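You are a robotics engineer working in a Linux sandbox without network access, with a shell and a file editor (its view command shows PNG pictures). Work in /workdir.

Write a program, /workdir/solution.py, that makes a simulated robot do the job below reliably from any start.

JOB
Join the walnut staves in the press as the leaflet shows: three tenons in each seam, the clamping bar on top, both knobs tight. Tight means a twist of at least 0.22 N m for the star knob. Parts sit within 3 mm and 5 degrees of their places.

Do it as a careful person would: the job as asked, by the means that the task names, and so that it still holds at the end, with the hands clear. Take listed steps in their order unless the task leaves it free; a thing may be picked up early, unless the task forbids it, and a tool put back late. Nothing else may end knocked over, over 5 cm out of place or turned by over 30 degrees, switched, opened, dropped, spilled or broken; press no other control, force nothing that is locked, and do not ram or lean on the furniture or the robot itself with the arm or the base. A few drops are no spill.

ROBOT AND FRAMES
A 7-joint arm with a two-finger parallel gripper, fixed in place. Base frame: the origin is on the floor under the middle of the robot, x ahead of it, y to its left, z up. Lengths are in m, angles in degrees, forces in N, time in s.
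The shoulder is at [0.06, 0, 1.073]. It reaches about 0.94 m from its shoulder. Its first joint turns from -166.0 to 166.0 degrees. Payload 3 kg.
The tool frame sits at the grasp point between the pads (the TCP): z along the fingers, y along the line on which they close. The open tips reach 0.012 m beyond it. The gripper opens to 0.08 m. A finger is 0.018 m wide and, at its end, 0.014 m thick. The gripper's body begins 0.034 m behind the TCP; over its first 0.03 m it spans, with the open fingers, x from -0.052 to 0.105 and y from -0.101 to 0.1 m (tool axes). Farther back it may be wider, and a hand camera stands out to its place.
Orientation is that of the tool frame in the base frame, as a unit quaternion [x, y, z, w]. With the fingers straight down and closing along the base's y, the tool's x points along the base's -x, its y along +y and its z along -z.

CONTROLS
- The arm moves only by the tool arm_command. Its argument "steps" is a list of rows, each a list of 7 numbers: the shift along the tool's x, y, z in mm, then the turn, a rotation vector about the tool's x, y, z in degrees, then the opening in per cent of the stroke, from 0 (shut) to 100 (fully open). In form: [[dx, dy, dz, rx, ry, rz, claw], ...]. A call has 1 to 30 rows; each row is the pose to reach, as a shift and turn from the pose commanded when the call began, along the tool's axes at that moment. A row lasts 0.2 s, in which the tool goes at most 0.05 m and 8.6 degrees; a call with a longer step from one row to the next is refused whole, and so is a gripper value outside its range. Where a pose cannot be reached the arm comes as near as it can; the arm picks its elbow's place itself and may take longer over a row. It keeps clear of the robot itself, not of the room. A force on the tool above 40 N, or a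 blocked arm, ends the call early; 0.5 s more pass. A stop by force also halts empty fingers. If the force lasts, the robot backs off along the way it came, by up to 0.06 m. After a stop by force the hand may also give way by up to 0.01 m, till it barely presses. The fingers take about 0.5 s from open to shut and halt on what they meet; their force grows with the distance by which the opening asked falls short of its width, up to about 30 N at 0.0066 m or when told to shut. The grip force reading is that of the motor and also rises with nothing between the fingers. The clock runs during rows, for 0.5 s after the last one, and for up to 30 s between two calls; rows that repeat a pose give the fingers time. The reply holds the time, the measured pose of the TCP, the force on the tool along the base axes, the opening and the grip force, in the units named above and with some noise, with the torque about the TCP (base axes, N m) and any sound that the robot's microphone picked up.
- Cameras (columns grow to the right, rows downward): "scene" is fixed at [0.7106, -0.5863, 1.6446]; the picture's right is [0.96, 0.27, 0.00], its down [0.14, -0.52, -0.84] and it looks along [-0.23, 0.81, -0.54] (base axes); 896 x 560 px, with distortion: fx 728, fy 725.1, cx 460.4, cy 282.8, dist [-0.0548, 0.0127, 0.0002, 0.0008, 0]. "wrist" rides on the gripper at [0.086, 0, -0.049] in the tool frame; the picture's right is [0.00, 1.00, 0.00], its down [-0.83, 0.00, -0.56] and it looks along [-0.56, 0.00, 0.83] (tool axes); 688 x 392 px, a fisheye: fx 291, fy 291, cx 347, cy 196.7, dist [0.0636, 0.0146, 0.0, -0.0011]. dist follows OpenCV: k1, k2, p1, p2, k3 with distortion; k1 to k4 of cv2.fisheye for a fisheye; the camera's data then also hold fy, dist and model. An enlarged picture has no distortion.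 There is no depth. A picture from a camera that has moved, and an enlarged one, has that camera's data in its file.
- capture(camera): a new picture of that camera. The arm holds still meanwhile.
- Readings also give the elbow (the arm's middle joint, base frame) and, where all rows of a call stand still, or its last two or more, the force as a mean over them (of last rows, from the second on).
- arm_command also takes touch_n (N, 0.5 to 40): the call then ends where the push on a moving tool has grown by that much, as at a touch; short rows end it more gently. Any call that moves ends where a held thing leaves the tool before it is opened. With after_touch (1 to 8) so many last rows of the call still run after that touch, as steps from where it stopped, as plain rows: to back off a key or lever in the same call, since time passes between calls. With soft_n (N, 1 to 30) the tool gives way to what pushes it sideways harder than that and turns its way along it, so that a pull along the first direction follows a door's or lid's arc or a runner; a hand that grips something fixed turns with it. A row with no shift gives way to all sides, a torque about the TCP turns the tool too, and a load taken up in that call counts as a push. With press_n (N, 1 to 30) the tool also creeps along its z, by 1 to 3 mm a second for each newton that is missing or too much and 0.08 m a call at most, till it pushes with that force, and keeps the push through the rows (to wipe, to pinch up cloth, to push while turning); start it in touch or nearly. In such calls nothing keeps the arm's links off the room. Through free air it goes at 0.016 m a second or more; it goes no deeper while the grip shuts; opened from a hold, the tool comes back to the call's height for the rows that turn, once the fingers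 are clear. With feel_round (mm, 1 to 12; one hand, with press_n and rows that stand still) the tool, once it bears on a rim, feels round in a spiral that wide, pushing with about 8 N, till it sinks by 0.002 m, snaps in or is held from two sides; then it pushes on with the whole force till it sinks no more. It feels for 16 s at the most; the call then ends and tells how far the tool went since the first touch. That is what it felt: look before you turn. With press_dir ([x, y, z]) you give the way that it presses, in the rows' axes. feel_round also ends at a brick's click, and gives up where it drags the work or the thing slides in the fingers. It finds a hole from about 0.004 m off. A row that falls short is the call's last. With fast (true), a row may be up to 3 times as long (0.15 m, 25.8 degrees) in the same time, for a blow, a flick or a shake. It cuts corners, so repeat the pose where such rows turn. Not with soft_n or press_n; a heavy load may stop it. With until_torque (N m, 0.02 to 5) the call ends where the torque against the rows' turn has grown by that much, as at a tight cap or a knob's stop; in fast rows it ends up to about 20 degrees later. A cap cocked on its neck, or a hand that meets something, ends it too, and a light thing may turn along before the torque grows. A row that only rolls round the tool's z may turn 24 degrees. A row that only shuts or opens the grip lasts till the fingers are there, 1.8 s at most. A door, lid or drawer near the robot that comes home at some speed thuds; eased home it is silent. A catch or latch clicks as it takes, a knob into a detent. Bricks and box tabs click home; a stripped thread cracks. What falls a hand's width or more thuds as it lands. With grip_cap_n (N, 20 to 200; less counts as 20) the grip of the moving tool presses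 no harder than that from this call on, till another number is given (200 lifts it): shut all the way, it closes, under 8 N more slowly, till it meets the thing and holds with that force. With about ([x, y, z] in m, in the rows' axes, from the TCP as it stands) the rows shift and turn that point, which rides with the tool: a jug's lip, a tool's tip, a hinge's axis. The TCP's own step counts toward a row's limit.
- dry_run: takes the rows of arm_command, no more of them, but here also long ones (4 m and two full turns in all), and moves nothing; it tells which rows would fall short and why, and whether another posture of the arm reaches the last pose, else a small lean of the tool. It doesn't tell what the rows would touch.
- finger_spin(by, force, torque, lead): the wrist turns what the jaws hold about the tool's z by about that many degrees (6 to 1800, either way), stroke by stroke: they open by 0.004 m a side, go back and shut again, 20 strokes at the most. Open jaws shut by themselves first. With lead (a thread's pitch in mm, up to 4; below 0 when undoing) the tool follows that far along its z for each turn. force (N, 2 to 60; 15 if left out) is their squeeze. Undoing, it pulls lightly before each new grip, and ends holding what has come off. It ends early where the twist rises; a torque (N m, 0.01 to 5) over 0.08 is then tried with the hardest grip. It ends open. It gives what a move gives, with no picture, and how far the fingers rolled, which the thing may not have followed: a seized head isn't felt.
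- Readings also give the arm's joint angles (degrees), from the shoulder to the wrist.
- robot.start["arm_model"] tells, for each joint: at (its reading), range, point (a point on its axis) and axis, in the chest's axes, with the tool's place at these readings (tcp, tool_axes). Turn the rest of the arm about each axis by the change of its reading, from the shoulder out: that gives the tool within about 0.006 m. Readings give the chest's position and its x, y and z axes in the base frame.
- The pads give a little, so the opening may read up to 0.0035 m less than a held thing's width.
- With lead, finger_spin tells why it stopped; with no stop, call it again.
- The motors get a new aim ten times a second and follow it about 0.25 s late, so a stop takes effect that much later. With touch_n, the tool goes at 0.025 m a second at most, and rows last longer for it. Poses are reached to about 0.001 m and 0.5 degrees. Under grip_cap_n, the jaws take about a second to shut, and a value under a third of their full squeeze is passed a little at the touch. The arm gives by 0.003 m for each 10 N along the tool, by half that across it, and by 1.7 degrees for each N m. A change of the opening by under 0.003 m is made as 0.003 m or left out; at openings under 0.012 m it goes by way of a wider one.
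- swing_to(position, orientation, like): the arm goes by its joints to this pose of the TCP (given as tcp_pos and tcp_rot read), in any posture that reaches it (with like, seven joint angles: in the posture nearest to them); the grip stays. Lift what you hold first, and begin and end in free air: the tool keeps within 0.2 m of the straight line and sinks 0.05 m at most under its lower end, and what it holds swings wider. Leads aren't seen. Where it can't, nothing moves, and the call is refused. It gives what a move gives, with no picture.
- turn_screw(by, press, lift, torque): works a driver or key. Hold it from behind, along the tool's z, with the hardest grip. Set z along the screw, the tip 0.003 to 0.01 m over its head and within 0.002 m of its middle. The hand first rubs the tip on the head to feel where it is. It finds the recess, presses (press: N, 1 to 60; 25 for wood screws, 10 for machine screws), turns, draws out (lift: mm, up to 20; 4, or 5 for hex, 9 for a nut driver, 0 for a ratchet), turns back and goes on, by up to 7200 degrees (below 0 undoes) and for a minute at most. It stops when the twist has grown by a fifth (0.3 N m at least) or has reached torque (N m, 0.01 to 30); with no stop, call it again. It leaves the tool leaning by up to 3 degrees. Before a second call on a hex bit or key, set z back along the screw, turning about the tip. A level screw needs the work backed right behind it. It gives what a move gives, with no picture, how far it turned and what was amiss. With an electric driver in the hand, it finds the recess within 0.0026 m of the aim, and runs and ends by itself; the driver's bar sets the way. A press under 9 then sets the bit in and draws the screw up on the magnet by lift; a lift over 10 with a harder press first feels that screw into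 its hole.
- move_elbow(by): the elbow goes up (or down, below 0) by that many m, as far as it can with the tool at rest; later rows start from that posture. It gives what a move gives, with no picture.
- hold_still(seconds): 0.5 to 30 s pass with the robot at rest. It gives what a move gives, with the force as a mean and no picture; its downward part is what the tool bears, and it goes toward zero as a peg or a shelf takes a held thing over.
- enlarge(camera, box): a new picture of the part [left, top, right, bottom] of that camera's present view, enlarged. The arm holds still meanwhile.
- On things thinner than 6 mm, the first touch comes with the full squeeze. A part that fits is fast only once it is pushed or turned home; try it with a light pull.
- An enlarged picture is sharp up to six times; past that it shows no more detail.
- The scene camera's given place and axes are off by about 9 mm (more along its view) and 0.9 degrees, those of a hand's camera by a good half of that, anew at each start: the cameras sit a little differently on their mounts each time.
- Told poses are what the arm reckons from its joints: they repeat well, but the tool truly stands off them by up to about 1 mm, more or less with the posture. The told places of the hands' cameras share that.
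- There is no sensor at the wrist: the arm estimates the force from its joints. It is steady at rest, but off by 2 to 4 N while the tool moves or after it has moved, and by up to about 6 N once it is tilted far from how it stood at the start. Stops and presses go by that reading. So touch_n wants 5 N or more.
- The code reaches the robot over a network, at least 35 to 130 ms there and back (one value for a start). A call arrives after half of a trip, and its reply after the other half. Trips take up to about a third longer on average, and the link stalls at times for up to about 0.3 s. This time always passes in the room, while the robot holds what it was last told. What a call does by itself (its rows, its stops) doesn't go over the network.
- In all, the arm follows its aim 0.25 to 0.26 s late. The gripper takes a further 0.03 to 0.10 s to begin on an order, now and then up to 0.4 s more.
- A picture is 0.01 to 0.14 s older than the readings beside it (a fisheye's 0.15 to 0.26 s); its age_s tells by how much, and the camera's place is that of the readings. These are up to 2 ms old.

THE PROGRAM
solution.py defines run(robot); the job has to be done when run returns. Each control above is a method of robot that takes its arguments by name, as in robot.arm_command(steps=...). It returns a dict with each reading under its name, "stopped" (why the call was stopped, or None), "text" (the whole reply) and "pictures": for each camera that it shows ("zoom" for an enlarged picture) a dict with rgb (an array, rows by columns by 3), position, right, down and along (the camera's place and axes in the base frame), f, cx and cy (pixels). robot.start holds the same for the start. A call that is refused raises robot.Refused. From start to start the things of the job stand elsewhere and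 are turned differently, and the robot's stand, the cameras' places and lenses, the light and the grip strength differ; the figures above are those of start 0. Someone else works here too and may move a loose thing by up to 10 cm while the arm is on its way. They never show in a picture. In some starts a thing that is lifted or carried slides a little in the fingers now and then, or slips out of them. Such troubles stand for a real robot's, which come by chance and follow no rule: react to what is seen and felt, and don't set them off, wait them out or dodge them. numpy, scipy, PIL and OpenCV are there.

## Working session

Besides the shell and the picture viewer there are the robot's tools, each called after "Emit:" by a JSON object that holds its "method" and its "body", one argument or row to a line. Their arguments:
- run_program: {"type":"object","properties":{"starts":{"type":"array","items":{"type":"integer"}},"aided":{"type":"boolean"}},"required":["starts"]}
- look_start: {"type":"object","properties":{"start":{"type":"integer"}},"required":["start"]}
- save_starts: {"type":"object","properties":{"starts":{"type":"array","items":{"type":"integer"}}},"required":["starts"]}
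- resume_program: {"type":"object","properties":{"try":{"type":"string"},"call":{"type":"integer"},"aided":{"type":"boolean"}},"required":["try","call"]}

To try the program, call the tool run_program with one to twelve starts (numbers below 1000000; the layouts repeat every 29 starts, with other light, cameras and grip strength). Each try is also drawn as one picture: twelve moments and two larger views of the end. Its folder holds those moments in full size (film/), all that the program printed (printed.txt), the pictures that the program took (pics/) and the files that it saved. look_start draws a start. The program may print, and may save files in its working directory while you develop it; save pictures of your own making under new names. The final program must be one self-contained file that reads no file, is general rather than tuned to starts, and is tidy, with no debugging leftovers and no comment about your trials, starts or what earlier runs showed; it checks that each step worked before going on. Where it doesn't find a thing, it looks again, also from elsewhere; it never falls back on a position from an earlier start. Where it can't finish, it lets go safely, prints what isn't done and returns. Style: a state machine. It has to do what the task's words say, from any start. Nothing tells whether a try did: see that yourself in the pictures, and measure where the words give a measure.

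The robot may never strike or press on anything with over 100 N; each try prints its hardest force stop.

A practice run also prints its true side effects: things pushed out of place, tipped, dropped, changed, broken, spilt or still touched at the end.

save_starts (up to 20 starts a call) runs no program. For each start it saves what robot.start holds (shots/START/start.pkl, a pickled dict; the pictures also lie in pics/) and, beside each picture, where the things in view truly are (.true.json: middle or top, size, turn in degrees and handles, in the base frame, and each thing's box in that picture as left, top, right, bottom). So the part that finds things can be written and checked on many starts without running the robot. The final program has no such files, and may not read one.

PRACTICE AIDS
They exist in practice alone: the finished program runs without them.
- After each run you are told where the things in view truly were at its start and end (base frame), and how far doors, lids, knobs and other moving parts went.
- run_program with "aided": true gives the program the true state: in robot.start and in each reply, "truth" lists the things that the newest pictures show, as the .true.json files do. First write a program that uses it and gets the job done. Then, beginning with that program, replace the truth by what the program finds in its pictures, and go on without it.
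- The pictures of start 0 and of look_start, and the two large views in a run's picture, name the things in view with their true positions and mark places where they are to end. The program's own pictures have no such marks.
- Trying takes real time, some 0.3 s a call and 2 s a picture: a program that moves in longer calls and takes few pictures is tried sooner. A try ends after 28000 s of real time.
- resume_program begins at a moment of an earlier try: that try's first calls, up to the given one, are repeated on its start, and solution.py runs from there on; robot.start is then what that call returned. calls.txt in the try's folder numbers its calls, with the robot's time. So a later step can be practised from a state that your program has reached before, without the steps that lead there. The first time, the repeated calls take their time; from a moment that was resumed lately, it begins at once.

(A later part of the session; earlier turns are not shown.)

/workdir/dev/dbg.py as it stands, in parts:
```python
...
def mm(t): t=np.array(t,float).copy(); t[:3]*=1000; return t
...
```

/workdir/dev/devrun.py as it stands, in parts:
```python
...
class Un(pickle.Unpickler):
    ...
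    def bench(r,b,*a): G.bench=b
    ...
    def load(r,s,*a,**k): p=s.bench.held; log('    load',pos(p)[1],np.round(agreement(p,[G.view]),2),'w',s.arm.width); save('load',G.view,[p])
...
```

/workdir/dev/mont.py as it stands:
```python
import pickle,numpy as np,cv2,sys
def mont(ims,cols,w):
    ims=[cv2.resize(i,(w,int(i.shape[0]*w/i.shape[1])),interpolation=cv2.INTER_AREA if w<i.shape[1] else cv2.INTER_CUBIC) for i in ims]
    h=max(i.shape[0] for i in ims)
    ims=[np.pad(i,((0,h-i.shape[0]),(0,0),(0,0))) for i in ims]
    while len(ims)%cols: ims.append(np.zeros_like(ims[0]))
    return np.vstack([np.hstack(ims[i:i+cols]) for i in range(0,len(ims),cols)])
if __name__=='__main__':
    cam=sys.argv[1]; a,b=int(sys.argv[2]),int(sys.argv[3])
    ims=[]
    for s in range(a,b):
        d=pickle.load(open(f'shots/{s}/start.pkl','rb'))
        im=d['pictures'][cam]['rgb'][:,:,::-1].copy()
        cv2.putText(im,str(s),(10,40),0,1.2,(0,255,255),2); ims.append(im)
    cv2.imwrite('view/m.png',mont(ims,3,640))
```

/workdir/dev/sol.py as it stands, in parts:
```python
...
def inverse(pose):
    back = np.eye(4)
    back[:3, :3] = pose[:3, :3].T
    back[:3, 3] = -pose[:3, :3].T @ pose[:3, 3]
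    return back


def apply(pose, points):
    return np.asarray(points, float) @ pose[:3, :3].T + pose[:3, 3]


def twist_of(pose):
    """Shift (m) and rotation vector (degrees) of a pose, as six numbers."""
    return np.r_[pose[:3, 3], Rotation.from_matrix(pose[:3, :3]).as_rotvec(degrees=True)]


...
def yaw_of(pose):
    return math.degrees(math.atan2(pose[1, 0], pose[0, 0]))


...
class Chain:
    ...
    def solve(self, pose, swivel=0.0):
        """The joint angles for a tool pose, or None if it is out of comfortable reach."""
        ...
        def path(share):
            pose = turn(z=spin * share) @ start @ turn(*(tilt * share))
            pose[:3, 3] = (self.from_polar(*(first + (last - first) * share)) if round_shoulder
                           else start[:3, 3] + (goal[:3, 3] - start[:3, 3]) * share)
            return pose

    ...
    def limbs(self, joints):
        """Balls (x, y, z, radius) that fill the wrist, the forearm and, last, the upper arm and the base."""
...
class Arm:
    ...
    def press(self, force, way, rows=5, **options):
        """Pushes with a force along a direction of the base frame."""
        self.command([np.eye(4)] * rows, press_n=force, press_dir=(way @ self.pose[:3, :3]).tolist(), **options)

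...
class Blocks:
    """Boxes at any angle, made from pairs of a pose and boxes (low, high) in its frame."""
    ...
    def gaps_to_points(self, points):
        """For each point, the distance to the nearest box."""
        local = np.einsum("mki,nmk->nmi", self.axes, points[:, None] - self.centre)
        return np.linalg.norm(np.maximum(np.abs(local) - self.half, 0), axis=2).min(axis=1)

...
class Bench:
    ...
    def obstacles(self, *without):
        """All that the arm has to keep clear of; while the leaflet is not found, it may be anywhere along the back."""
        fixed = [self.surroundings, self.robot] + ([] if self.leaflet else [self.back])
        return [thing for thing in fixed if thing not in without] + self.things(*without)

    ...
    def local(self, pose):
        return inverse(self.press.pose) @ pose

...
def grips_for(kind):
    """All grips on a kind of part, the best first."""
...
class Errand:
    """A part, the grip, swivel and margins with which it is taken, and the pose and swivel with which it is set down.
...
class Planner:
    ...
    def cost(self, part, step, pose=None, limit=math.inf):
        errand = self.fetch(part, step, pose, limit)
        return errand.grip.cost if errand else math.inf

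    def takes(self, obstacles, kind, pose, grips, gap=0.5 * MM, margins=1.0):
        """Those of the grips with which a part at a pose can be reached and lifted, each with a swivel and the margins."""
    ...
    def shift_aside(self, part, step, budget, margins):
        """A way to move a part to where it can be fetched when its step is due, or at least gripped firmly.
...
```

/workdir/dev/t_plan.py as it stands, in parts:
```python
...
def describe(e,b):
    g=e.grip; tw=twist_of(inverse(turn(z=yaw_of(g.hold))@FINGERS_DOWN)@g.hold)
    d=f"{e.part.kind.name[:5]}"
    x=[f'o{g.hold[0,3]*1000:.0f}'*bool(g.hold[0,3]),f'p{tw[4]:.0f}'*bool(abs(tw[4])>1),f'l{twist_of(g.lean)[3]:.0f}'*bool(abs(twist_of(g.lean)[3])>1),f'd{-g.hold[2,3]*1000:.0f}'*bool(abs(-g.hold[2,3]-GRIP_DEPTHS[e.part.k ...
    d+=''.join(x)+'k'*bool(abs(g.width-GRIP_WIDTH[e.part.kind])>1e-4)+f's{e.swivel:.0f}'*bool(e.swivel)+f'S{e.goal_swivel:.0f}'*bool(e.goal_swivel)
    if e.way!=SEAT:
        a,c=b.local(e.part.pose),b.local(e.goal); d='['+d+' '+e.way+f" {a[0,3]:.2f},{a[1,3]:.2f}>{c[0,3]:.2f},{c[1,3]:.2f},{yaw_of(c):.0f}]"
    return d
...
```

Emit:
{"method": "run_program", "body": {
  "starts": [32,36,41,57,34,48,55,38]
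}}

```text
start 32: the program ran to its end; ended at 752 s after 368 calls; force stops 0; side effects: none; picture: runs/018_start32/film.png
truly, at the start (base frame, m): outer walnut stave middle [0.155, 0.672, 0.768], turned 44.0 degrees; small loose tenon middle [0.592, 0.225, 0.772], turned -49.0 degrees; small loose tenon middle [0.628, 0.257, 0.772], turned -49.0 degrees; small loose tenon middle [0.664, 0.289, 0.772], turned -49.0 degrees; inner walnut stave middle [0.027, 0.822, 0.768], turned 46.0 degrees; small loose tenon middle [0.62, 0.194, 0.772], turned -49.0 degrees; small loose tenon middle [0.656, 0.226, 0.772], turned -49.0 degrees; small loose tenon middle [0.692, 0.257, 0.772], turned -49.0 degrees; inner walnut stave middle [0.597, 0.348, 0.768], turned 53.0 degrees; small loose tenon middle [0.648, 0.162, 0.772], turned -49.0 degrees; small loose tenon middle [0.684, 0.194, 0.772], turned -49.0 degrees; small loose tenon middle [0.72, 0.226, 0.772], turned -49.0 degrees; outer walnut stave middle [0.094, 0.742, 0.768], turned 43.0 degrees; maple clamping bar middle [0.29, 0.473, 0.751], turned -44.0 degrees; star knob middle [0.332, 0.736, 0.751], turned 84.0 degrees; star knob middle [0.269, 0.401, 0.751], turned 20.0 degrees
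truly, at the end (base frame, m): outer walnut stave middle [0.39, 0.547, 0.786], turned -45.0 degrees; inner walnut stave middle [0.39, 0.547, 0.898], turned -45.0 degrees; inner walnut stave middle [0.39, 0.547, 0.842], turned 135.0 degrees; outer walnut stave middle [0.39, 0.547, 0.954], turned -45.0 degrees; maple clamping bar middle [0.39, 0.545, 0.993], turned 135.0 degrees; star knob middle [0.185, 0.511, 0.751], turned -105.0 degrees; star knob middle [0.269, 0.401, 0.751], turned 20.0 degrees
stopped on purpose
real 578s, of that in calls 517s, 368 calls
sim time 751.8

start 36: the program ran to its end; ended at 935 s after 442 calls; force stops 0; side effects: none; picture: runs/018_start36/film.png
truly, at the start (base frame, m): outer walnut stave middle [0.18, 0.58, 0.768], turned 40.0 degrees; small loose tenon middle [0.587, 0.106, 0.772], turned -39.0 degrees; small loose tenon middle [0.618, 0.144, 0.772], turned -39.0 degrees; small loose tenon middle [0.648, 0.181, 0.772], turned -39.0 degrees; inner walnut stave middle [0.068, 0.751, 0.768], turned 76.0 degrees; small loose tenon middle [0.62, 0.08, 0.772], turned -39.0 degrees; small loose tenon middle [0.65, 0.117, 0.772], turned -39.0 degrees; small loose tenon middle [0.68, 0.154, 0.772], turned -39.0 degrees; inner walnut stave middle [0.554, 0.213, 0.768], turned 36.0 degrees; small loose tenon middle [0.653, 0.053, 0.772], turned -39.0 degrees; small loose tenon middle [0.683, 0.091, 0.772], turned -39.0 degrees; small loose tenon middle [0.713, 0.128, 0.772], turned -39.0 degrees; outer walnut stave middle [0.129, 0.62, 0.768], turned 47.0 degrees; maple clamping bar middle [0.306, 0.346, 0.751], turned -48.0 degrees; star knob middle [0.388, 0.605, 0.751], turned -10.0 degrees; star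 knob middle [0.521, 0.501, 0.751], turned -104.0 degrees
truly, at the end (base frame, m): outer walnut stave middle [0.426, 0.44, 0.786], turned -45.0 degrees; inner walnut stave middle [0.427, 0.439, 0.842], turned -45.0 degrees; inner walnut stave middle [0.427, 0.44, 0.898], turned -45.0 degrees; outer walnut stave middle [0.426, 0.441, 0.954], turned -45.0 degrees; maple clamping bar middle [0.426, 0.44, 0.993], turned -45.0 degrees; star knob middle [0.284, 0.298, 0.751], turned 75.0 degrees; star knob middle [0.404, 0.304, 0.751], turned -105.0 degrees
Trouble in state approach: the knob is not where it was
Trouble in state grasp: something is in the way of the grip on the knob
Trouble in state seat: the last outer stave does not go down into its seat
stopped on purpose
real 757s, of that in calls 640s, 442 calls
sim time 934.7

start 41: the program ran to its end; ended at 680 s after 349 calls; force stops 0; side effects: none; picture: runs/018_start41/film.png
truly, at the start (base frame, m): outer walnut stave middle [0.543, 0.495, 0.768], turned 1.0 degrees; small loose tenon middle [0.507, -0.117, 0.772], turned -83.0 degrees; small loose tenon middle [0.554, -0.112, 0.772], turned -83.0 degrees; small loose tenon middle [0.602, -0.106, 0.772], turned -83.0 degrees; inner walnut stave middle [0.539, 0.628, 0.768], turned 1.0 degrees; small loose tenon middle [0.512, -0.159, 0.772], turned -83.0 degrees; small loose tenon middle [0.559, -0.153, 0.772], turned -83.0 degrees; small loose tenon middle [0.607, -0.148, 0.772], turned -83.0 degrees; inner walnut stave middle [0.437, 0.025, 0.768], turned -93.0 degrees; small loose tenon middle [0.516, -0.201, 0.772], turned -83.0 degrees; small loose tenon middle [0.564, -0.195, 0.772], turned -83.0 degrees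; small loose tenon middle [0.612, -0.19, 0.772], turned -83.0 degrees; outer walnut stave middle [0.54, 0.572, 0.768], turned -5.0 degrees; maple clamping bar middle [0.51, 0.184, 0.751], turned 90.0 degrees; star knob middle [0.705, 0.375, 0.751], turned -152.0 degrees; star knob middle [0.435, 0.241, 0.751], turned -50.0 degrees
truly, at the end (base frame, m): outer walnut stave middle [0.612, 0.21, 0.786], turned -90.0 degrees; inner walnut stave middle [0.612, 0.211, 0.898], turned -90.0 degrees; inner walnut stave middle [0.612, 0.211, 0.842], turned 90.0 degrees; outer walnut stave middle [0.612, 0.211, 0.954], turned -90.0 degrees; maple clamping bar middle [0.611, 0.209, 0.993], turned 90.0 degrees; star knob middle [0.532, 0.451, 0.751], turned -90.0 degrees; star knob middle [0.435, 0.241, 0.751], turned -50.0 degrees
stopped on purpose
real 528s, of that in calls 475s, 349 calls
sim time 679.8

start 57: the program ran to its end; ended at 740 s after 346 calls; force stops 0; side effects: none; picture: runs/018_start57/film.png
truly, at the start (base frame, m): outer walnut stave middle [0.238, 0.681, 0.768], turned 41.0 degrees; small loose tenon middle [0.562, 0.226, 0.772], turned -59.0 degrees; small loose tenon middle [0.603, 0.251, 0.772], turned -59.0 degrees; small loose tenon middle [0.644, 0.275, 0.772], turned -59.0 degrees; inner walnut stave middle [0.07, 0.801, 0.768], turned -168.0 degrees; small loose tenon middle [0.584, 0.19, 0.772], turned -59.0 degrees; small loose tenon middle [0.625, 0.215, 0.772], turned -59.0 degrees; small loose tenon middle [0.666, 0.239, 0.772], turned -59.0 degrees; inner walnut stave middle [0.847, 0.424, 0.768], turned -29.0 degrees; small loose tenon middle [0.605, 0.154, 0.772], turned -59.0 degrees;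 small loose tenon middle [0.646, 0.179, 0.772], turned -59.0 degrees; small loose tenon middle [0.688, 0.203, 0.772], turned -59.0 degrees; outer walnut stave middle [0.199, 0.74, 0.768], turned 49.0 degrees; maple clamping bar middle [0.406, 0.448, 0.751], turned -42.0 degrees; star knob middle [0.529, 0.68, 0.751], turned 169.0 degrees; star knob middle [0.345, 0.376, 0.751], turned 27.0 degrees
truly, at the end (base frame, m): outer walnut stave middle [0.461, 0.546, 0.786], turned -45.0 degrees; inner walnut stave middle [0.461, 0.545, 0.842], turned 135.0 degrees; inner walnut stave middle [0.461, 0.546, 0.898], turned -45.0 degrees; outer walnut stave middle [0.461, 0.546, 0.954], turned -45.0 degrees; maple clamping bar middle [0.461, 0.546, 0.993], turned -45.0 degrees; star knob middle [0.529, 0.68, 0.751], turned 169.0 degrees; star knob middle [0.345, 0.376, 0.751], turned 27.0 degrees
stopped on purpose
real 635s, of that in calls 489s, 346 calls
sim time 739.6

start 34: the program ran to its end; ended at 719 s after 365 calls; force stops 0; side effects: none; picture: runs/018_start34/film.png
truly, at the start (base frame, m): outer walnut stave middle [0.485, 0.263, 0.768], turned -2.0 degrees; small loose tenon middle [0.535, -0.277, 0.772], turned -103.0 degrees; small loose tenon middle [0.581, -0.288, 0.772], turned -103.0 degrees; small loose tenon middle [0.628, -0.299, 0.772], turned -103.0 degrees; inner walnut stave middle [0.541, 0.484, 0.768], turned -21.0 degrees; small loose tenon middle [0.525, -0.318, 0.772], turned -103.0 degrees; small loose tenon middle [0.572, -0.329, 0.772], turned -103.0 degrees; small loose tenon middle [0.619, -0.34, 0.772], turned -103.0 degrees; inner walnut stave middle [0.47, -0.215, 0.768], turned -2.0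 degrees; small loose tenon middle [0.515, -0.359, 0.772], turned -103.0 degrees; small loose tenon middle [0.562, -0.37, 0.772], turned -103.0 degrees; small loose tenon middle [0.609, -0.381, 0.772], turned -103.0 degrees; outer walnut stave middle [0.525, 0.344, 0.768], turned 6.0 degrees; maple clamping bar middle [0.472, 0.028, 0.751], turned -88.0 degrees; star knob middle [0.371, 0.057, 0.751], turned -173.0 degrees; star knob middle [0.398, -0.141, 0.751], turned 24.0 degrees
truly, at the end (base frame, m): outer walnut stave middle [0.562, 0.01, 0.786], turned -90.0 degrees; inner walnut stave middle [0.563, 0.008, 0.898], turned -90.0 degrees; inner walnut stave middle [0.563, 0.01, 0.842], turned 90.0 degrees; outer walnut stave middle [0.563, 0.01, 0.954], turned -91.0 degrees; maple clamping bar middle [0.563, 0.01, 0.993], turned -90.0 degrees; star knob middle [0.371, 0.057, 0.751], turned -173.0 degrees; star knob middle [0.398, -0.141, 0.751], turned 24.0 degrees
Trouble in state seat: the last outer stave does not go down into its seat
stopped on purpose
real 579s, of that in calls 526s, 365 calls
sim time 718.9

start 48: the program ran to its end; ended at 865 s after 375 calls; force stops 0; side effects: none; picture: runs/018_start48/film.png
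truly, at the start (base frame, m): outer walnut stave middle [0.591, 0.302, 0.768], turned -8.0 degrees; small loose tenon middle [0.6, -0.254, 0.772], turned -124.0 degrees; small loose tenon middle [0.64, -0.281, 0.772], turned -124.0 degrees; small loose tenon middle [0.68, -0.308, 0.772], turned -124.0 degrees; inner walnut stave middle [0.583, 0.551, 0.768], turned -14.0 degrees; small loose tenon middle [0.577, -0.289, 0.772], turned -124.0 degrees; small loose tenon middle [0.616, -0.316, 0.772], turned -124.0 degrees; small loose tenon middle [0.656, -0.343, 0.772], turned -124.0 degrees; inner walnut stave middle [0.575, -0.181, 0.768], turned -4.0 degrees; small loose tenon middle [0.553, -0.323, 0.772], turned -124.0 degrees; small loose tenon middle [0.593, -0.35, 0.772], turned -124.0 degrees; small loose tenon middle [0.632, -0.377, 0.772], turned -124.0 degrees; outer walnut stave middle [0.575, 0.409, 0.768], turned 3.0 degrees; maple clamping bar middle [0.682, 0.059, 0.751], turned -91.0 degrees; star knob middle [0.508, -0.033, 0.751], turned 127.0 degrees; star knob middle [0.493, 0.053, 0.751], turned 80.0 degrees
truly, at the end (base frame, m): outer walnut stave middle [0.612, 0.059, 0.786], turned -90.0 degrees; inner walnut stave middle [0.612, 0.059, 0.898], turned -90.0 degrees; inner walnut stave middle [0.612, 0.06, 0.842], turned -90.0 degrees; outer walnut stave middle [0.612, 0.058, 0.954], turned -91.0 degrees; maple clamping bar middle [0.682, 0.059, 0.751], turned -91.0 degrees; star knob middle [0.508, -0.033, 0.751], turned 127.0 degrees; star knob middle [0.493, 0.053, 0.751], turned 80.0 degrees; tenon holder middle [0.616, -0.316, 0.752], turned -124.0 degrees
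Trouble in state choose: the hand cannot get at the bar
Trouble in state choose: the hand cannot get at the bar
Trouble in state choose: the hand cannot get at the bar
Trouble in state choose: the hand cannot get at the bar
stopped on purpose
real 733s, of that in calls 518s, 375 calls
sim time 865.2

start 55: the program ran to its end; ended at 680 s after 343 calls; force stops 0; side effects: none; picture: runs/018_start55/film.png
truly, at the start (base frame, m): outer walnut stave middle [0.173, 0.631, 0.768], turned 52.0 degrees; small loose tenon middle [0.571, 0.125, 0.772], turned -39.0 degrees; small loose tenon middle [0.601, 0.162, 0.772], turned -39.0 degrees; small loose tenon middle [0.631, 0.2, 0.772], turned -39.0 degrees; inner walnut stave middle [0.01, 0.748, 0.768], turned 17.0 degrees; small loose tenon middle [0.604, 0.099, 0.772], turned -39.0 degrees; small loose tenon middle [0.634, 0.136, 0.772], turned -39.0 degrees; small loose tenon middle [0.664, 0.173, 0.772], turned -39.0 degrees; inner walnut stave middle [0.592, 0.409, 0.768], turned -46.0 degrees; small loose tenon middle [0.636, 0.072, 0.772], turned -39.0 degrees; small loose tenon middle [0.666, 0.11, 0.772], turned -39.0 degrees; small loose tenon middle [0.697, 0.147, 0.772], turned -39.0 degrees; outer walnut stave middle [0.118, 0.67, 0.768], turned 45.0 degrees; maple clamping bar middle [0.351, 0.348, 0.751], turned -42.0 degrees; star knob middle [0.167, 0.409, 0.751], turned 43.0 degrees; star knob middle [0.453, 0.124, 0.751], turned -96.0 degrees
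truly, at the end (base frame, m): outer walnut stave middle [0.391, 0.475, 0.786], turned -45.0 degrees; inner walnut stave middle [0.391, 0.475, 0.842], turned -45.0 degrees; inner walnut stave middle [0.391, 0.476, 0.898], turned -45.0 degrees; outer walnut stave middle [0.39, 0.477, 0.954], turned -45.0 degrees; maple clamping bar middle [0.39, 0.475, 0.993], turned -45.0 degrees; star knob middle [0.167, 0.409, 0.751], turned 43.0 degrees; star knob middle [0.453, 0.124, 0.751], turned -96.0 degrees
stopped on purpose
real 525s, of that in calls 468s, 343 calls
sim time 679.9

start 38: the program ran to its end; ended at 545 s after 283 calls; force stops 0; side effects: none; picture: runs/018_start38/film.png
truly, at the start (base frame, m): outer walnut stave middle [0.769, -0.407, 0.768], turned -136.0 degrees; small loose tenon middle [0.239, -0.52, 0.772], turned -132.0 degrees; small loose tenon middle [0.275, -0.552, 0.772], turned -132.0 degrees; small loose tenon middle [0.311, -0.584, 0.772], turned -132.0 degrees; inner walnut stave middle [0.953, -0.02, 0.768], turned 156.0 degrees; small loose tenon middle [0.211, -0.552, 0.772], turned -132.0 degrees; small loose tenon middle [0.247, -0.584, 0.772], turned -132.0 degrees; small loose tenon middle [0.283, -0.616, 0.772], turned -132.0 degrees; inner walnut stave middle [0.407, -0.554, 0.768], turned -30.0 degrees; small loose tenon middle [0.183, -0.583, 0.772], turned -132.0 degrees; small loose tenon middle [0.219, -0.615, 0.772], turned -132.0 degrees; small loose tenon middle [0.255, -0.647, 0.772], turned -132.0 degrees; outer walnut stave middle [0.808, -0.12, 0.768], turned -52.0 degrees; maple clamping bar middle [0.557, -0.288, 0.751], turned -133.0 degrees; star knob middle [0.654, -0.084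, 0.751], turned 90.0 degrees; star knob middle [0.516, -0.236, 0.751], turned 52.0 degrees
truly, at the end (base frame, m): outer walnut stave middle [0.616, -0.391, 0.786], turned -135.0 degrees; inner walnut stave middle [0.953, -0.02, 0.768], turned 156.0 degrees; small loose tenon middle [0.687, -0.32, 0.869], turned -135.0 degrees; small loose tenon middle [0.616, -0.391, 0.869], turned -135.0 degrees; small loose tenon middle [0.398, -0.416, 0.76], turned 89.0 degrees; inner walnut stave middle [0.616, -0.391, 0.842], turned 45.0 degrees; small loose tenon middle [0.184, -0.583, 0.772], turned -132.0 degrees; small loose tenon middle [0.219, -0.615, 0.772], turned -132.0 degrees; small loose tenon middle [0.255, -0.647, 0.772], turned -132.0 degrees; outer walnut stave middle [0.808, -0.12, 0.768], turned -52.0 degrees; maple clamping bar middle [0.235, -0.744, 0.751], turned 135.0 degrees; star knob middle [0.654, -0.084, 0.751], turned 90.0 degrees; star knob middle [0.479, -0.283, 0.751], turned 50.0 degrees; tenon holder middle [0.247, -0.584, 0.752], turned -132.0 degrees
Trouble in state carry: the arm was stopped: stopped in row 28: the held thing left the tool; the commanded pose is now the measured one
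Trouble in state approach: the tenon is not where it was
Trouble in state approach: the tenon is not where it was
Trouble in state approach: the tenon is not where it was
stopped on purpose
real 422s, of that in calls 363s, 283 calls
sim time 545.1
```

```bash
cd /workdir; dev/lg 018_start38 0 999 'errand|TROUBLE|stop:.*left|rack|heard: [^N]' | tail -22 | cut -c1-200; echo; dev/lg 018_start36 0 999 'errand (carry|slide|seat [lb])|TROUBLE|stock knob' | cut -c1-170; echo; dev/lg 018_start48 0 100 'errand|stock|leaflet'
```

```text
[74 141s] errand seat first outer stave at [-96.2 119.5 37.5 -0.1 -0.4 178.8] o0 d16 p0 l13 open44 sw50/0 cost2.6 -> [0 0 56 0 0 180]
[98 185s] errand seat tenon at [359.5 -174.5 34.9 0 -0.1 3.2] o0 d4 p0 l0 open22 sw0/0 cost0.0 -> [-100 0 75.2 0 0 0]
[113 215s] errand seat tenon at [357.7 -126.1 34.9 0 -0.1 3.3] o0 d4 p0 l0 open22 sw0/0 cost0.0 -> [0 0 75.2 0 0 0]
[128 245s] errand seat tenon at [354.8 -78.1 34.9 0 -0.1 3] o0 d4 p0 l0 open22 sw0/0 cost0.0 -> [100 0 75.2 0 0 180]
[146 282s] errand seat inner stave at [264.5 -32 36.9 -0.1 -0.1 104.7] o0 d16 p0 l0 open38 sw0/0 cost0.0 -> [0 0 112 0 0 180]
[163 317s] errand seat tenon at [401.7 -170.6 34.9 0 -0.1 3.5] o0 d4 p0 l0 open22 sw0/0 cost0.0 -> [-100 0 131.2 0 0 0]
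[178 348s] errand seat tenon at [399.6 -123.5 35 0 -0.1 3.2] o0 d4 p0 l0 open22 sw0/0 cost0.0 -> [0 0 131.2 0 0 0]
[194 379s] errand seat tenon at [396.7 -75.2 34.9 0 -0.1 3.5] o0 d4 p0 l0 open22 sw0/0 cost0.0 -> [100 0 131.2 0 0 180]
[202 401s] stop: stopped in row 28: the held thing left the tool; the commanded pose is now the measured one heard: thud F [1.7, -0.2, -1.6] w 0.0 at [150.5 -136.1 160]
[202 401s] TROUBLE carry the arm was stopped: stopped in row 28: the held thing left the tool; the commanded pose is now the measured one
[219 424s] stock rack [397.2 -124.4 7.6 0 -0.1 3.3] 0.88
[224 436s] rack [398.1 -123.9 7 0 -0.1 3.3] [(0.6), (0.81), (0.82), (0.84)]
[224 436s] errand seat tenon at [358.7 -176.2 35 0 -0.1 3.5] o0 d4 p0 l0 open22 sw0/0 cost0.0 -> [100 0 131.2 0 0 180]
[227 444s] TROUBLE approach the tenon is not where it was
[246 473s] stock rack [397.3 -124.2 7.8 0 -0.1 3.3] 0.87
[251 485s] rack [398.1 -124.1 7 0 -0.1 3.3] [(0.61), (0.81), (0.86), (0.86)]
[251 485s] errand seat tenon at [358.8 -176.4 35 0 -0.1 3.4] o0 d4 p0 l0 open22 sw0/0 cost0.0 -> [100 0 131.2 0 0 180]
[254 492s] TROUBLE approach the tenon is not where it was
[273 521s] stock rack [397.3 -124.4 7.7 0 -0.2 3.3] 0.9
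[278 533s] rack [398.3 -124.1 6.9 0 -0.1 3.3] [(0.65), (0.83), (0.83), (0.87)]
[278 533s] errand seat tenon at [360.2 -176.4 34.9 0 -0.1 3.6] o0 d4 p0 l0 open22 sw0/0 cost0.0 -> [100 0 131.2 0 0 180]
[281 540s] TROUBLE approach the tenon is not where it was

[42 60s] stock knob [24.4 110.9 5 0 0 60.4] 0.78
[42 60s] stock knob [-142.9 90.4 5 0 0 -24.3] 0.67
[57 102s] errand carry knob at [24.4 110.9 5 0 0 60.4] o0 d4 p0 l0 open51 sw0/0 cost0.0 -> [80 -110 4.8 0 0 60]
[61 128s] TROUBLE approach the knob is not where it was
[81 160s] stock knob [-143.4 90.4 5.1 0 0 -24.9] 0.6
[81 160s] stock knob [-71.1 103.3 5 0 0 2.9] 0.66
[85 172s] errand carry knob at [-143.4 90.4 5.1 0 0 -24.9] o0 d4 p-0 l-7 open54 sw70/0 cost1.4 -> [-160 -200 5 0 0 0]
[92 194s] TROUBLE grasp something is in the way of the grip on the knob
[115 226s] stock knob [-143.1 90.6 4.8 0 0 -24.5] 0.68
[115 226s] stock knob [-70.9 103.2 5 0 0 2.5] 0.66
[118 234s] errand carry knob at [-143.1 90.6 4.8 0 0 -24.5] o0 d-1 p0 l7 open54 sw50/0 cost2.2 -> [-400 70 5.5 0 0 -60]
[139 282s] errand carry knob at [-70.9 103.2 5 0 0 2.5] o0 d4 p0 l0 open51 sw50/0 cost0.0 -> [80 -110 4.8 0 0 0]
[159 323s] errand carry knob at [-5 91.8 5.1 0 0.1 -25.8] o0 d4 p0 l0 open51 sw0/0 cost0.0 -> [0 -200 4.8 0 0 60]
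[381 796s] errand seat last outer stave at [-337.3 -82.6 36.9 0.3 0.2 92.5] o0 d16 p0 l0 open38 sw0/0 cost0.0 -> [0 0 224 0 0 0]
[405 860s] TROUBLE seat the last outer stave does not go down into its seat
[419 889s] errand seat bar at [-18.3 -151.1 3.6 0.2 -0.3 177.1] o18 d7 p0 l0 open46 sw0/0 cost0.5 -> [0 0 246 0 0 180]

[37 49s] leaflet [-301.5 155.8 -10.6 59.7 -1.8 -2.7]
[37 49s] stock last outer stave [-349.1 -37.1 37.6 0 0.1 92.8] 0.99
[37 49s] stock stave with mortises [240.6 -36.4 37.3 -0.2 0 86.1] 1.0
[37 49s] stock stave with mortises [-241.9 -21.3 37.7 0.1 0.2 81.9] 0.93
[37 49s] stock stave with mortises [-491.2 -29.2 37.5 0.1 0.2 76.1] 1.0
[37 49s] stock bar [1.1 69.8 3.7 0.1 -0.1 179.5] 0.98
[37 49s] stock knob [7.4 -118.8 5.2 0 0 -10.4] 0.77
[37 49s] stock knob [92.7 -104.1 4.8 0 0 -22.8] 0.76
[37 49s] stock rack [375.2 4 6.6 0 0 145.6] 0.95
[56 96s] errand seat first outer stave at [-242.1 -20.8 37.8 0 0 81.8] o-18 d16 p0 l0 open38 sw0/0 cost0.5 -> [0 0 56 0 0 0]
[75 147s] errand seat tenon at [436.5 20.4 34.5 0 0 145.7] o0 d4 p0 l0 open22 sw0/0 cost0.0 -> [-100 0 75.2 0 0 0]
[96 200s] errand seat tenon at [409 -17.5 34.5 0 0 145.4] o0 d4 p0 l0 open22 sw0/0 cost0.0 -> [0 0 75.2 0 0 180]
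```

View /workdir/runs/018_start38/film.png

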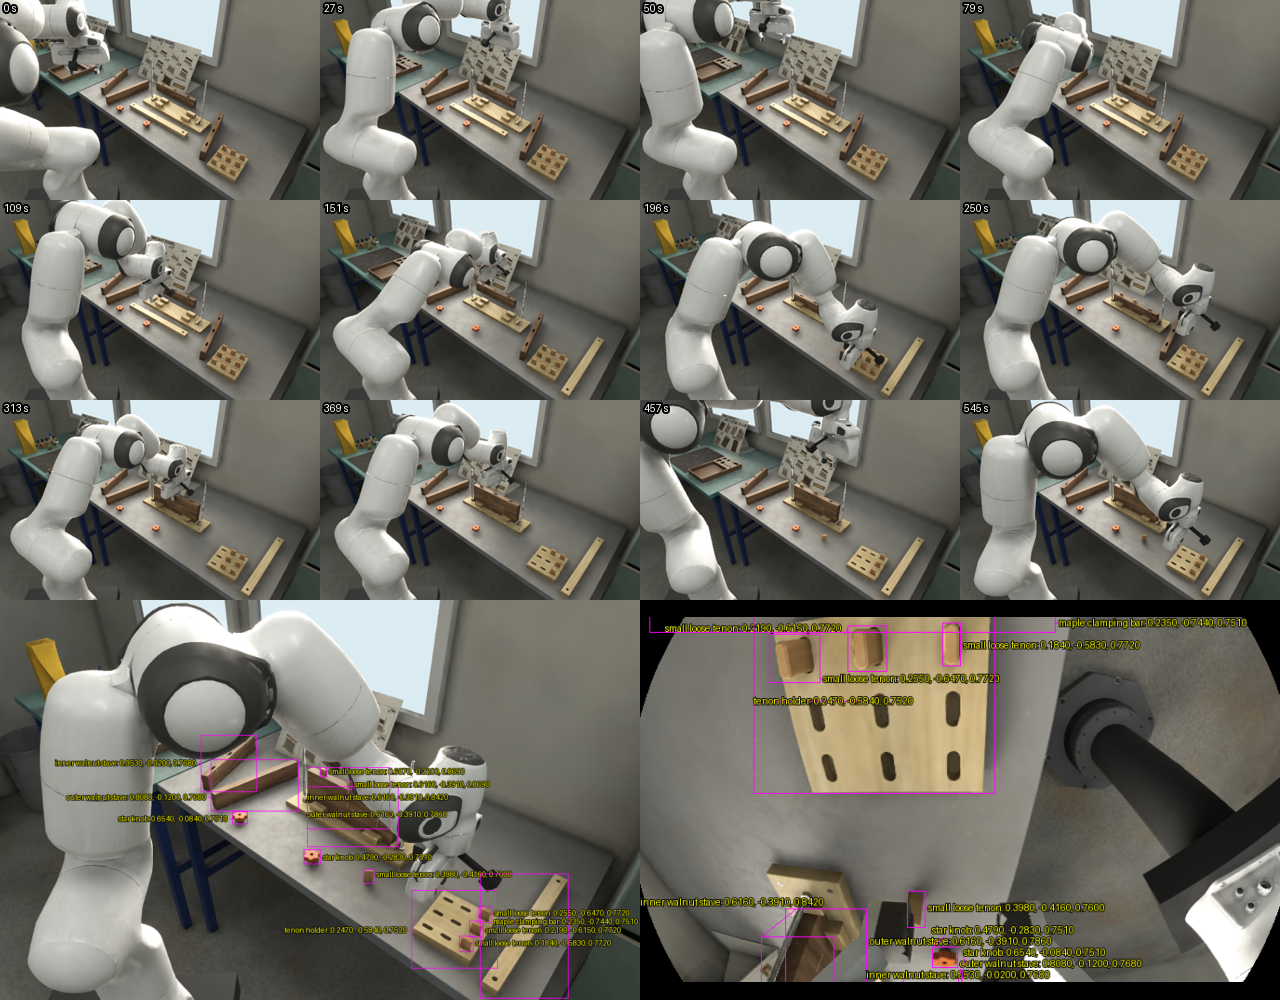

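```bash
cd /workdir; W=260 dev/lg 018_start36 85 95 'touch|stop|confirm'; W=230 dev/lg 018_start36 139 160 | grep -v stock; W=230 dev/lg 018_start36 390 420; echo; W=230 dev/lg 018_start34 312 345
```

```text
[91 193s] confirm True [-143.9 89.3 4.7 0 0 -25] 0.98
[92 194s] stop: stopped in row 3: the arm was blocked; the commanded pose is now the measured one heard: None F [0.0, -0.1, 0.4] w 0.0539 at [-143.5 90.1 52.8]
[92 194s] touch [-0.8 5.8 -51.7 0.1 0.2 0.2] F [0.0, -0.1, 0.4] w 0.0539
[94 199s] touch [-0.3 -0.8 -0.4 -0.1 -0.1 0.1] F [0.0, 0.1, 0.5] w 0.0639
[139 282s] choose
[139 282s] errand carry knob at [-70.9 103.2 5 0 0 2.5] o0 d4 p0 l0 open51 sw50/0 cost0.0 -> [80 -110 4.8 0 0 0]
[139 282s] cpu 9s
[139 282s] approach
[145 299s] confirm True [-71.6 103.8 4.8 0 0 3.3] 0.97
[145 299s] grasp
[146 303s] touch [-0.2 0 0.3 0 -0.1 -0.2] F [0.3, -0.1, 0.4] w 0.0518
[147 305s] lift
[149 306s] load [-0.27 -0.01 -0.54 0.09 -0.03 -0.15] [1 156] w 0.0369
[149 306s] carry
[155 316s] set_down
[156 316s] load [-0.22 0.06 -0.53 0.24 -0.04 -0.25] [0.98 157] w 0.0369
[157 320s] stop: stopped in row 13: the force on the tool changed by as much as was asked; the commanded pose now lies on the row's line, as far along as the tool got heard: None F [-0.6, -0.1, 1.6] w 0.0369 at [81.4 -110.1 0.8]
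[157 320s] touch [0.6 1.1 -3.5 0.2 -0.1 0.1] F [-0.6, -0.1, 1.6] w 0.0369
[159 323s] choose
[159 323s] errand carry knob at [-5 91.8 5.1 0 0.1 -25.8] o0 d4 p0 l0 open51 sw0/0 cost0.0 -> [0 -200 4.8 0 0 60]
[159 323s] cpu 13s
[159 323s] approach
[393 820s] confirm True [-337.8 -83.2 36.9 0 0.2 92.6] 1.0
[393 820s] grasp
[394 826s] touch [0 0.3 0.2 0.2 0 -0.1] F [-0.2, 0.2, 1.4] w 0.0384
[395 827s] lift
[397 829s] load [-0.36 0.3 -0.05 0.01 -0.33 -0.27] [1 62] w 0.0239
[397 829s] carry
[399 837s] aim
[400 837s] load [-0.36 0.24 -0.18 -0.01 -0.43 -0.16] [1 62] w 0.0239
[401 837s] ends [-2.9 0.25 -0.2 -0.01 -0.43 -0.16] [0.77 29]
[401 837s] seat
[403 841s] stop: stopped in row 8: the force on the tool changed by as much as was asked; the commanded pose now lies on the row's line, as far along as the tool got heard: None F [-0.9, -0.4, -0.4] w 0.0239 at [3.5 1 225.5]
[403 841s] touch [-0.1 0 -21.4 0.1 0 0.4] F [-0.9, -0.4, -0.4] w 0.0239
[404 844s] press {'rows': 12} [-0.6 0.7 17.8 0.3 0.1 -0.3] F [-1.7, -1.4, 13.1] w 0.0239
[405 860s] press {'feel_round': 3} [-2.3 -0.8 18.2 0.3 0 -0.4] F [2.0, -1.5, 5.1] w 0.0239
[405 860s] TROUBLE seat the last outer stave does not go down into its seat
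[405 860s] recover
[406 863s] touch [-1 0.7 4.4 -0.5 0.2 -0.5] F [-0.8, 0.2, -2.6] w 0.0239
[406 863s] lift
[408 865s] load [-2.9 0.21 -0.19 -0.02 -0.35 -0.15] [0.92 64] w 0.0239
[408 865s] carry
[410 868s] aim
[411 868s] load [-2.9 0.26 -0.21 0 -0.36 -0.19] [1 64] w 0.0239
[412 868s] ends [-2.9 0.26 -0.21 0 -0.36 -0.19] [0.71 30]
[412 868s] seat
[414 872s] stop: stopped in row 7: the force on the tool changed by as much as was asked; the commanded pose now lies on the row's line, as far along as the tool got heard: None F [-0.1, -0.1, 0.0] w 0.0239 at [3.1 1.3 225.4]
[414 872s] touch [-0.5 -0.3 -21.3 0.2 0 -0.1] F [-0.1, -0.1, 0.0] w 0.0239
[415 875s] press {'rows': 12} [-0.9 1.2 17.9 0.4 0 0.1] F [-1.1, -0.1, 12.3] w 0.0239
[416 885s] stop: stopped in row 5: it sank and bears again, or is held from two sides; the commanded pose is now the measured one heard: None F [0.0, -0.5, -1.7] w 0.0239 at [-1.1 0.8 206.5]
[416 885s] press {'feel_round': 3} [-4.7 -0.2 -0.6 0.3 -0.3 0.1] F [0.0, -0.5, -1.7] w 0.0239
[418 889s] check_seat
[419 889s] built [-2.5 0.9 221.8 -0.6 -0.1 0.1] True 1.0
[419 889s] choose
[419 889s] errand seat bar at [-18.3 -151.1 3.6 0.2 -0.3 177.1] o18 d7 p0 l0 open46 sw0/0 cost0.5 -> [0 0 246 0 0 180]
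[419 889s] approach

[313 620s] confirm True [-334.4 -36.2 36.8 0 0.2 95.7] 1.0
[313 620s] grasp
[314 625s] touch [0.5 0.1 0 0.3 0.1 -0.3] F [-0.8, 0.9, -0.7] w 0.0384
[315 627s] lift
[317 628s] load [-1.77 -0.42 -0.16 -0.33 0.09 0.09] [1 58] w 0.0239
[317 628s] carry
[319 636s] aim
[320 636s] load [-1.78 -0.54 -0.41 -0.36 -0.08 0.26] [1 58] w 0.0239
[321 636s] ends [2.08 -0.52 -0.4 -0.36 -0.08 0.26] [0.19 40]
[321 636s] seat
[323 640s] stop: stopped in row 7: the force on the tool changed by as much as was asked; the commanded pose now lies on the row's line, as far along as the tool got heard: None F [-1.3, 0.4, -1.7] w 0.0239 at [-1.3 1.3 225.5]
[323 640s] touch [-0.4 -0.7 -21.5 0.3 0.1 0.3] F [-1.3, 0.4, -1.7] w 0.0239
[324 643s] press {'rows': 12} [-0.4 1.1 18.1 0.6 -0.2 -0.3] F [-2.0, -0.5, 12.8] w 0.0239
[325 660s] press {'feel_round': 3} [-1.7 -1.2 18.1 0.4 0 0] F [0.4, -2.8, 5.1] w 0.0239
[325 660s] TROUBLE seat the last outer stave does not go down into its seat
[325 660s] recover
[326 662s] touch [-1.7 0.5 3.6 -0.2 0 -0.1] F [-0.2, 0.9, -3.6] w 0.0239
[326 662s] lift
[328 664s] load [2.08 -0.53 -0.37 -0.36 -0.23 0.29] [1 54] w 0.0239
[328 664s] carry
[330 667s] aim
[331 667s] load [2.08 -0.51 -0.39 -0.35 -0.26 0.28] [1 55] w 0.0239
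[332 667s] ends [2.08 -0.51 -0.39 -0.35 -0.26 0.28] [0.15 40]
[332 667s] seat
[334 670s] stop: stopped in row 8: the force on the tool changed by as much as was asked; the commanded pose now lies on the row's line, as far along as the tool got heard: None F [-0.7, 1.1, -2.8] w 0.0239 at [0.1 1.2 223.9]
[334 670s] touch [1 -0.6 -19.9 0.2 0.1 0.1] F [-0.7, 1.1, -2.8] w 0.0239
[335 673s] press {'rows': 12} [0.6 0.6 -0.6 -0.2 0.1 -0.1] F [-3.4, -0.8, 12.5] w 0.0239
[337 677s] check_seat
[338 677s] built [-2.7 0.5 220.9 0 0.3 -0.6] True 1.0
[338 677s] choose
[338 677s] errand seat bar at [120.1 160.5 3.9 0 0 0.1] o0 d7 p0 l0 open46 sw-25/0 cost0.0 -> [0 0 246 0 0 0]
[338 677s] approach
```

```bash
cd /workdir; cat > dev/snap.py <<'P'
"""offline: load a snapshot of a run"""
import sys,os,pickle,glob
sys.path.insert(0,'/workdir/dev')
from dbg import *
KINDS={k.name:k for k in vars(sol).values() if isinstance(k,Kind)}
class Un(pickle.Unpickler):
    def persistent_load(s,i): return None if i=='robot' else KINDS[i[1:]] if i[0]=='K' else KINDS[i[1:]].shape
def snap(run,name): return Un(open(glob.glob(f'/workdir/runs/{run}/snap/{name}*')[0],'rb')).load()[0]
def calls(run): return pickle.load(open(f'/workdir/runs/{run}/rec.pkl','rb'))[1]
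def show(run,a,b):
    C=calls(run)
    for i in range(a-1,b):
        n,kw,c=C[i]
        print(i+1,n,{k:(v if k!='steps' else (len(v),np.round(v[-1],1))) for k,v in kw.items() if k not in('orientation','press_dir')},*([c.get('tcp_pos'),c.get('joint angles'),c.get('force'),(c.get('stopped') or '')[:60]] if isinstance(c,dict) else [c]))
P
cat > /tmp/t.py <<'P'
import sys; sys.path.insert(0,'dev')
from snap import *
show('018_start36',86,94)
j=snap('018_start36','91_grasp'); C=calls('018_start36'); ch=j.arm.chain
print(ch.low,ch.high)
for i in (89,91):
    q=np.array(C[i][2]['joint angles']); B=ch.limbs(q)[:-12]
    for o in j.bench.obstacles(j.errand.part):
        g=Blocks([(o.pose,o.shape.bulk)]).gaps_to_points(B[:,:3])-B[:,3]
        if g.min()<0.03: print(i+1,np.round(mm(twist_of(j.bench.local(o.pose)))),g.argmin(),round(g.min()*1000,1),np.round(1000*apply(inverse(j.bench.press.pose),B[g.argmin(),:3])))
print(ch.solve(j.arm.pose,70))
P
python3 /tmp/t.py
```

```text
86 arm_command {'steps': (29, array([168.3, 533.1, -50.9,  -1.1, -13.1, -39.6,  68. ]))} [0.3876, 0.6037, 1.0389] [38.9, 27.6, 25.8, 88.5, -5.5, 65.0, 14.2] [-1.2, -0.6, 0.0] 
87 swing_to {'position': [0.3876, 0.6037, 1.0389], 'like': [27.630410252092798, 31.163741798932403, 40.53333333333333, 88.35145165590356, -14.285979801584915, 65.9651622507648, 19.138808278231988]} [0.3876, 0.6035, 1.0386] [28.7, 30.8, 39.2, 88.4, -13.6, 65.8, 18.9] [-1.2, 0.5, 0.9] 
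88 swing_to {'position': [0.3876, 0.6037, 1.0389], 'like': [17.696792318984098, 37.62402824670272, 55.266666666666666, 87.6556845017267, -25.425389549550484, 68.58090047420788, 25.254034289439154]} [0.3875, 0.6033, 1.0386] [16.8, 38.4, 56.7, 87.7, -26.5, 68.8, 26.0] [-0.5, -0.8, -0.9] 
89 swing_to {'position': [0.3876, 0.6037, 1.0389], 'like': [10.242168724836766, 47.87225885953181, 70.0, 86.52337158651761, -39.607694231034834, 73.9527307422183, 32.3543851692672]} [0.3875, 0.6032, 1.0389] [11.3, 45.5, 67.3, 87.0, -36.7, 72.4, 30.8] [-0.1, -1.1, -0.2] 
90 arm_command {'steps': (10, array([ -1.1, -26.7, 223.4,  -0.1,   0.2,   0.3,  68. ]))} [0.388, 0.6044, 0.814] [18.1, 60.8, 52.5, 91.4, -48.7, 53.2, 35.2] [0.4, 0.5, 0.2] 
91 enlarge {'camera': 'wrist', 'box': [233, 112, 422, 300]} None None None 
92 arm_command {'steps': (17, array([ 0.3, -6.1, 55.1, -0.1, -0.2, -0.2, 68. ])), 'touch_n': 8.0} [0.3882, 0.6047, 0.8106] [18.3, 61.1, 52.2, 91.2, -48.8, 53.0, 35.2] [0.0, -0.1, 0.4] stopped in row 3: the arm was blocked; the commanded pose is
93 arm_command {'steps': (2, array([ 0. ,  0. ,  0. ,  0. ,  0. ,  0. , 79.9]))} [0.3881, 0.6047, 0.8105] [18.3, 61.1, 52.2, 91.2, -48.8, 53.0, 35.2] [0.1, -0.3, 0.4] 
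94 arm_command {'steps': (14, array([  0.3,   5.8, -49.7,   0. ,   0. ,   0. ,  79.9])), 'touch_n': 15.0} [0.389, 0.6044, 0.8608] [16.5, 56.5, 55.1, 92.3, -45.4, 56.4, 34.1] [0.0, 0.1, 0.5] 
[-159.  -94. -159.   46. -159.  -28. -205.] [159.  94. 159. 173. 159. 174. 115.]
90 [0. 0. 0. 0. 0. 0.] 17 -5.2 [-127.  -29.  264.]
92 [0. 0. 0. 0. 0. 0.] 17 -5.4 [-127.  -29.  261.]
[  9.326  76.311  70.     89.681 -69.846  66.18   42.314]
```

```bash
cd /workdir; cat > /tmp/t.py <<'P'
import sys; sys.path.insert(0,'dev')
from snap import *
from t_plan import describe
import time
j=snap('018_start48','56_choose'); b=j.bench; pl=j.planner; ch=pl.chain
k=[p for p in b.loose if p.kind is BAR][0]
print(pl.cost(k,13))
for m in (1,0.3):
    t=time.time(); T=list(itertools.islice(pl.takes(b.obstacles(k),BAR,k.pose,grips_for(BAR),margins=m),12))
    print(m,[(describe(Errand(k,t,k.pose,0,SEAT),b),round(t[0].cost,1),t[0].firm,round(yaw_of(b.local(t[0].on(k.pose))))) for t in T],round(time.time()-t))
    t=time.time(); e=pl.shift_aside(k,13,math.inf,m); print(e and describe(e,b),time.time()-t)
for n in ('75_choose','146_choose'):
    pass
P
python3 /tmp/t.py; dev/lg 018_start48 56 999 'errand|cpu' | cut -c1-120 | head -40; dev/lg 018_start36 118 139 'errand|touch|load|carry'
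```

```text
inf
1 [] 3
None 2.4882938861846924
0.3 [] 2
None 2.45192551612854
[56 96s] cpu 9s
[56 96s] errand seat first outer stave at [-242.1 -20.8 37.8 0 0 81.8] o-18 d16 p0 l0 open38 sw0/0 cost0.5 -> [0 0 56 0 
[56 96s] cpu 12s
[75 147s] errand seat tenon at [436.5 20.4 34.5 0 0 145.7] o0 d4 p0 l0 open22 sw0/0 cost0.0 -> [-100 0 75.2 0 0 0]
[75 147s] cpu 8s
[96 200s] errand seat tenon at [409 -17.5 34.5 0 0 145.4] o0 d4 p0 l0 open22 sw0/0 cost0.0 -> [0 0 75.2 0 0 180]
[96 200s] cpu 8s
[115 246s] errand seat tenon at [382.1 -57.2 34.5 0 0 145.5] o0 d4 p0 l0 open22 sw0/0 cost0.0 -> [100 0 75.2 0 0 180]
[115 246s] cpu 8s
[132 287s] errand seat inner stave at [240.1 -36.3 37 -0.1 0.1 86.1] o-18 d16 p0 l0 open38 sw0/0 cost0.5 -> [0 0 112 0 0
[132 287s] cpu 8s
[150 336s] errand seat tenon at [401.4 44.9 34.5 0 0 145.6] o0 d4 p0 l0 open22 sw0/0 cost0.0 -> [-100 0 131.2 0 0 0]
[150 336s] cpu 7s
[168 384s] errand seat tenon at [374.5 6.1 34.5 0 0 145.5] o0 d4 p0 l0 open22 sw0/0 cost0.0 -> [0 0 131.2 0 0 180]
[168 384s] cpu 7s
[185 427s] errand seat tenon at [347.2 -33.5 34.5 0 0 145.6] o0 d4 p0 l0 open22 sw0/0 cost0.0 -> [100 0 131.2 0 0 180]
[185 427s] cpu 7s
[200 464s] errand seat inner stave at [-491.4 -29.1 37.5 0.1 0.2 76.1] o0 d16 p0 l0 open38 sw0/0 cost0.0 -> [0 0 168 0 0
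[200 464s] cpu 8s
[220 512s] errand seat tenon at [366.8 68.9 34.5 0 0 145.3] o0 d4 p0 l0 open22 sw0/0 cost0.0 -> [-100 0 187.2 0 0 0]
[220 512s] cpu 7s
[239 562s] errand seat tenon at [339.7 29.8 34.6 0 0 145.9] o0 d4 p0 l0 open22 sw25/0 cost0.0 -> [0 0 187.2 0 0 180]
[239 562s] cpu 8s
[259 606s] errand seat tenon at [314.3 -11.4 34.5 0 0 145.7] o0 d4 p0 l0 open22 sw25/0 cost0.0 -> [100 0 187.2 0 0 0]
[259 606s] cpu 7s
[280 650s] errand seat last outer stave at [-349.1 -37.1 37.6 0 0.1 92.8] o0 d16 p0 l0 open38 sw0/0 cost0.0 -> [0 0 224 
[280 650s] cpu 8s
[305 707s] errand None
[305 707s] cpu 10s
[329 758s] errand None
[329 758s] cpu 10s
[351 804s] errand None
[351 804s] cpu 10s
[373 850s] errand None
[373 850s] cpu 10s
[118 234s] errand carry knob at [-143.1 90.6 4.8 0 0 -24.5] o0 d-1 p0 l7 open54 sw50/0 cost2.2 -> [-400 70 5.5 0 0 -60]
[126 262s] touch [0.1 0.1 0.1 0 -0.1 0.3] F [0.2, -1.0, 0.7] w 0.0539
[129 266s] load [-0.68 0.47 -0.2 -2.57 -5.14 -0.52] [1 161] w 0.0378
[129 266s] carry
[136 275s] load [-0.7 0.45 -0.25 -2.68 -5.26 -0.5] [0.99 161] w 0.0378
[137 279s] touch [-0.1 -1.2 -3.2 -0.1 -0.1 0] F [-0.7, -1.2, 1.2] w 0.0378
[139 282s] errand carry knob at [-70.9 103.2 5 0 0 2.5] o0 d4 p0 l0 open51 sw50/0 cost0.0 -> [80 -110 4.8 0 0 0]
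```

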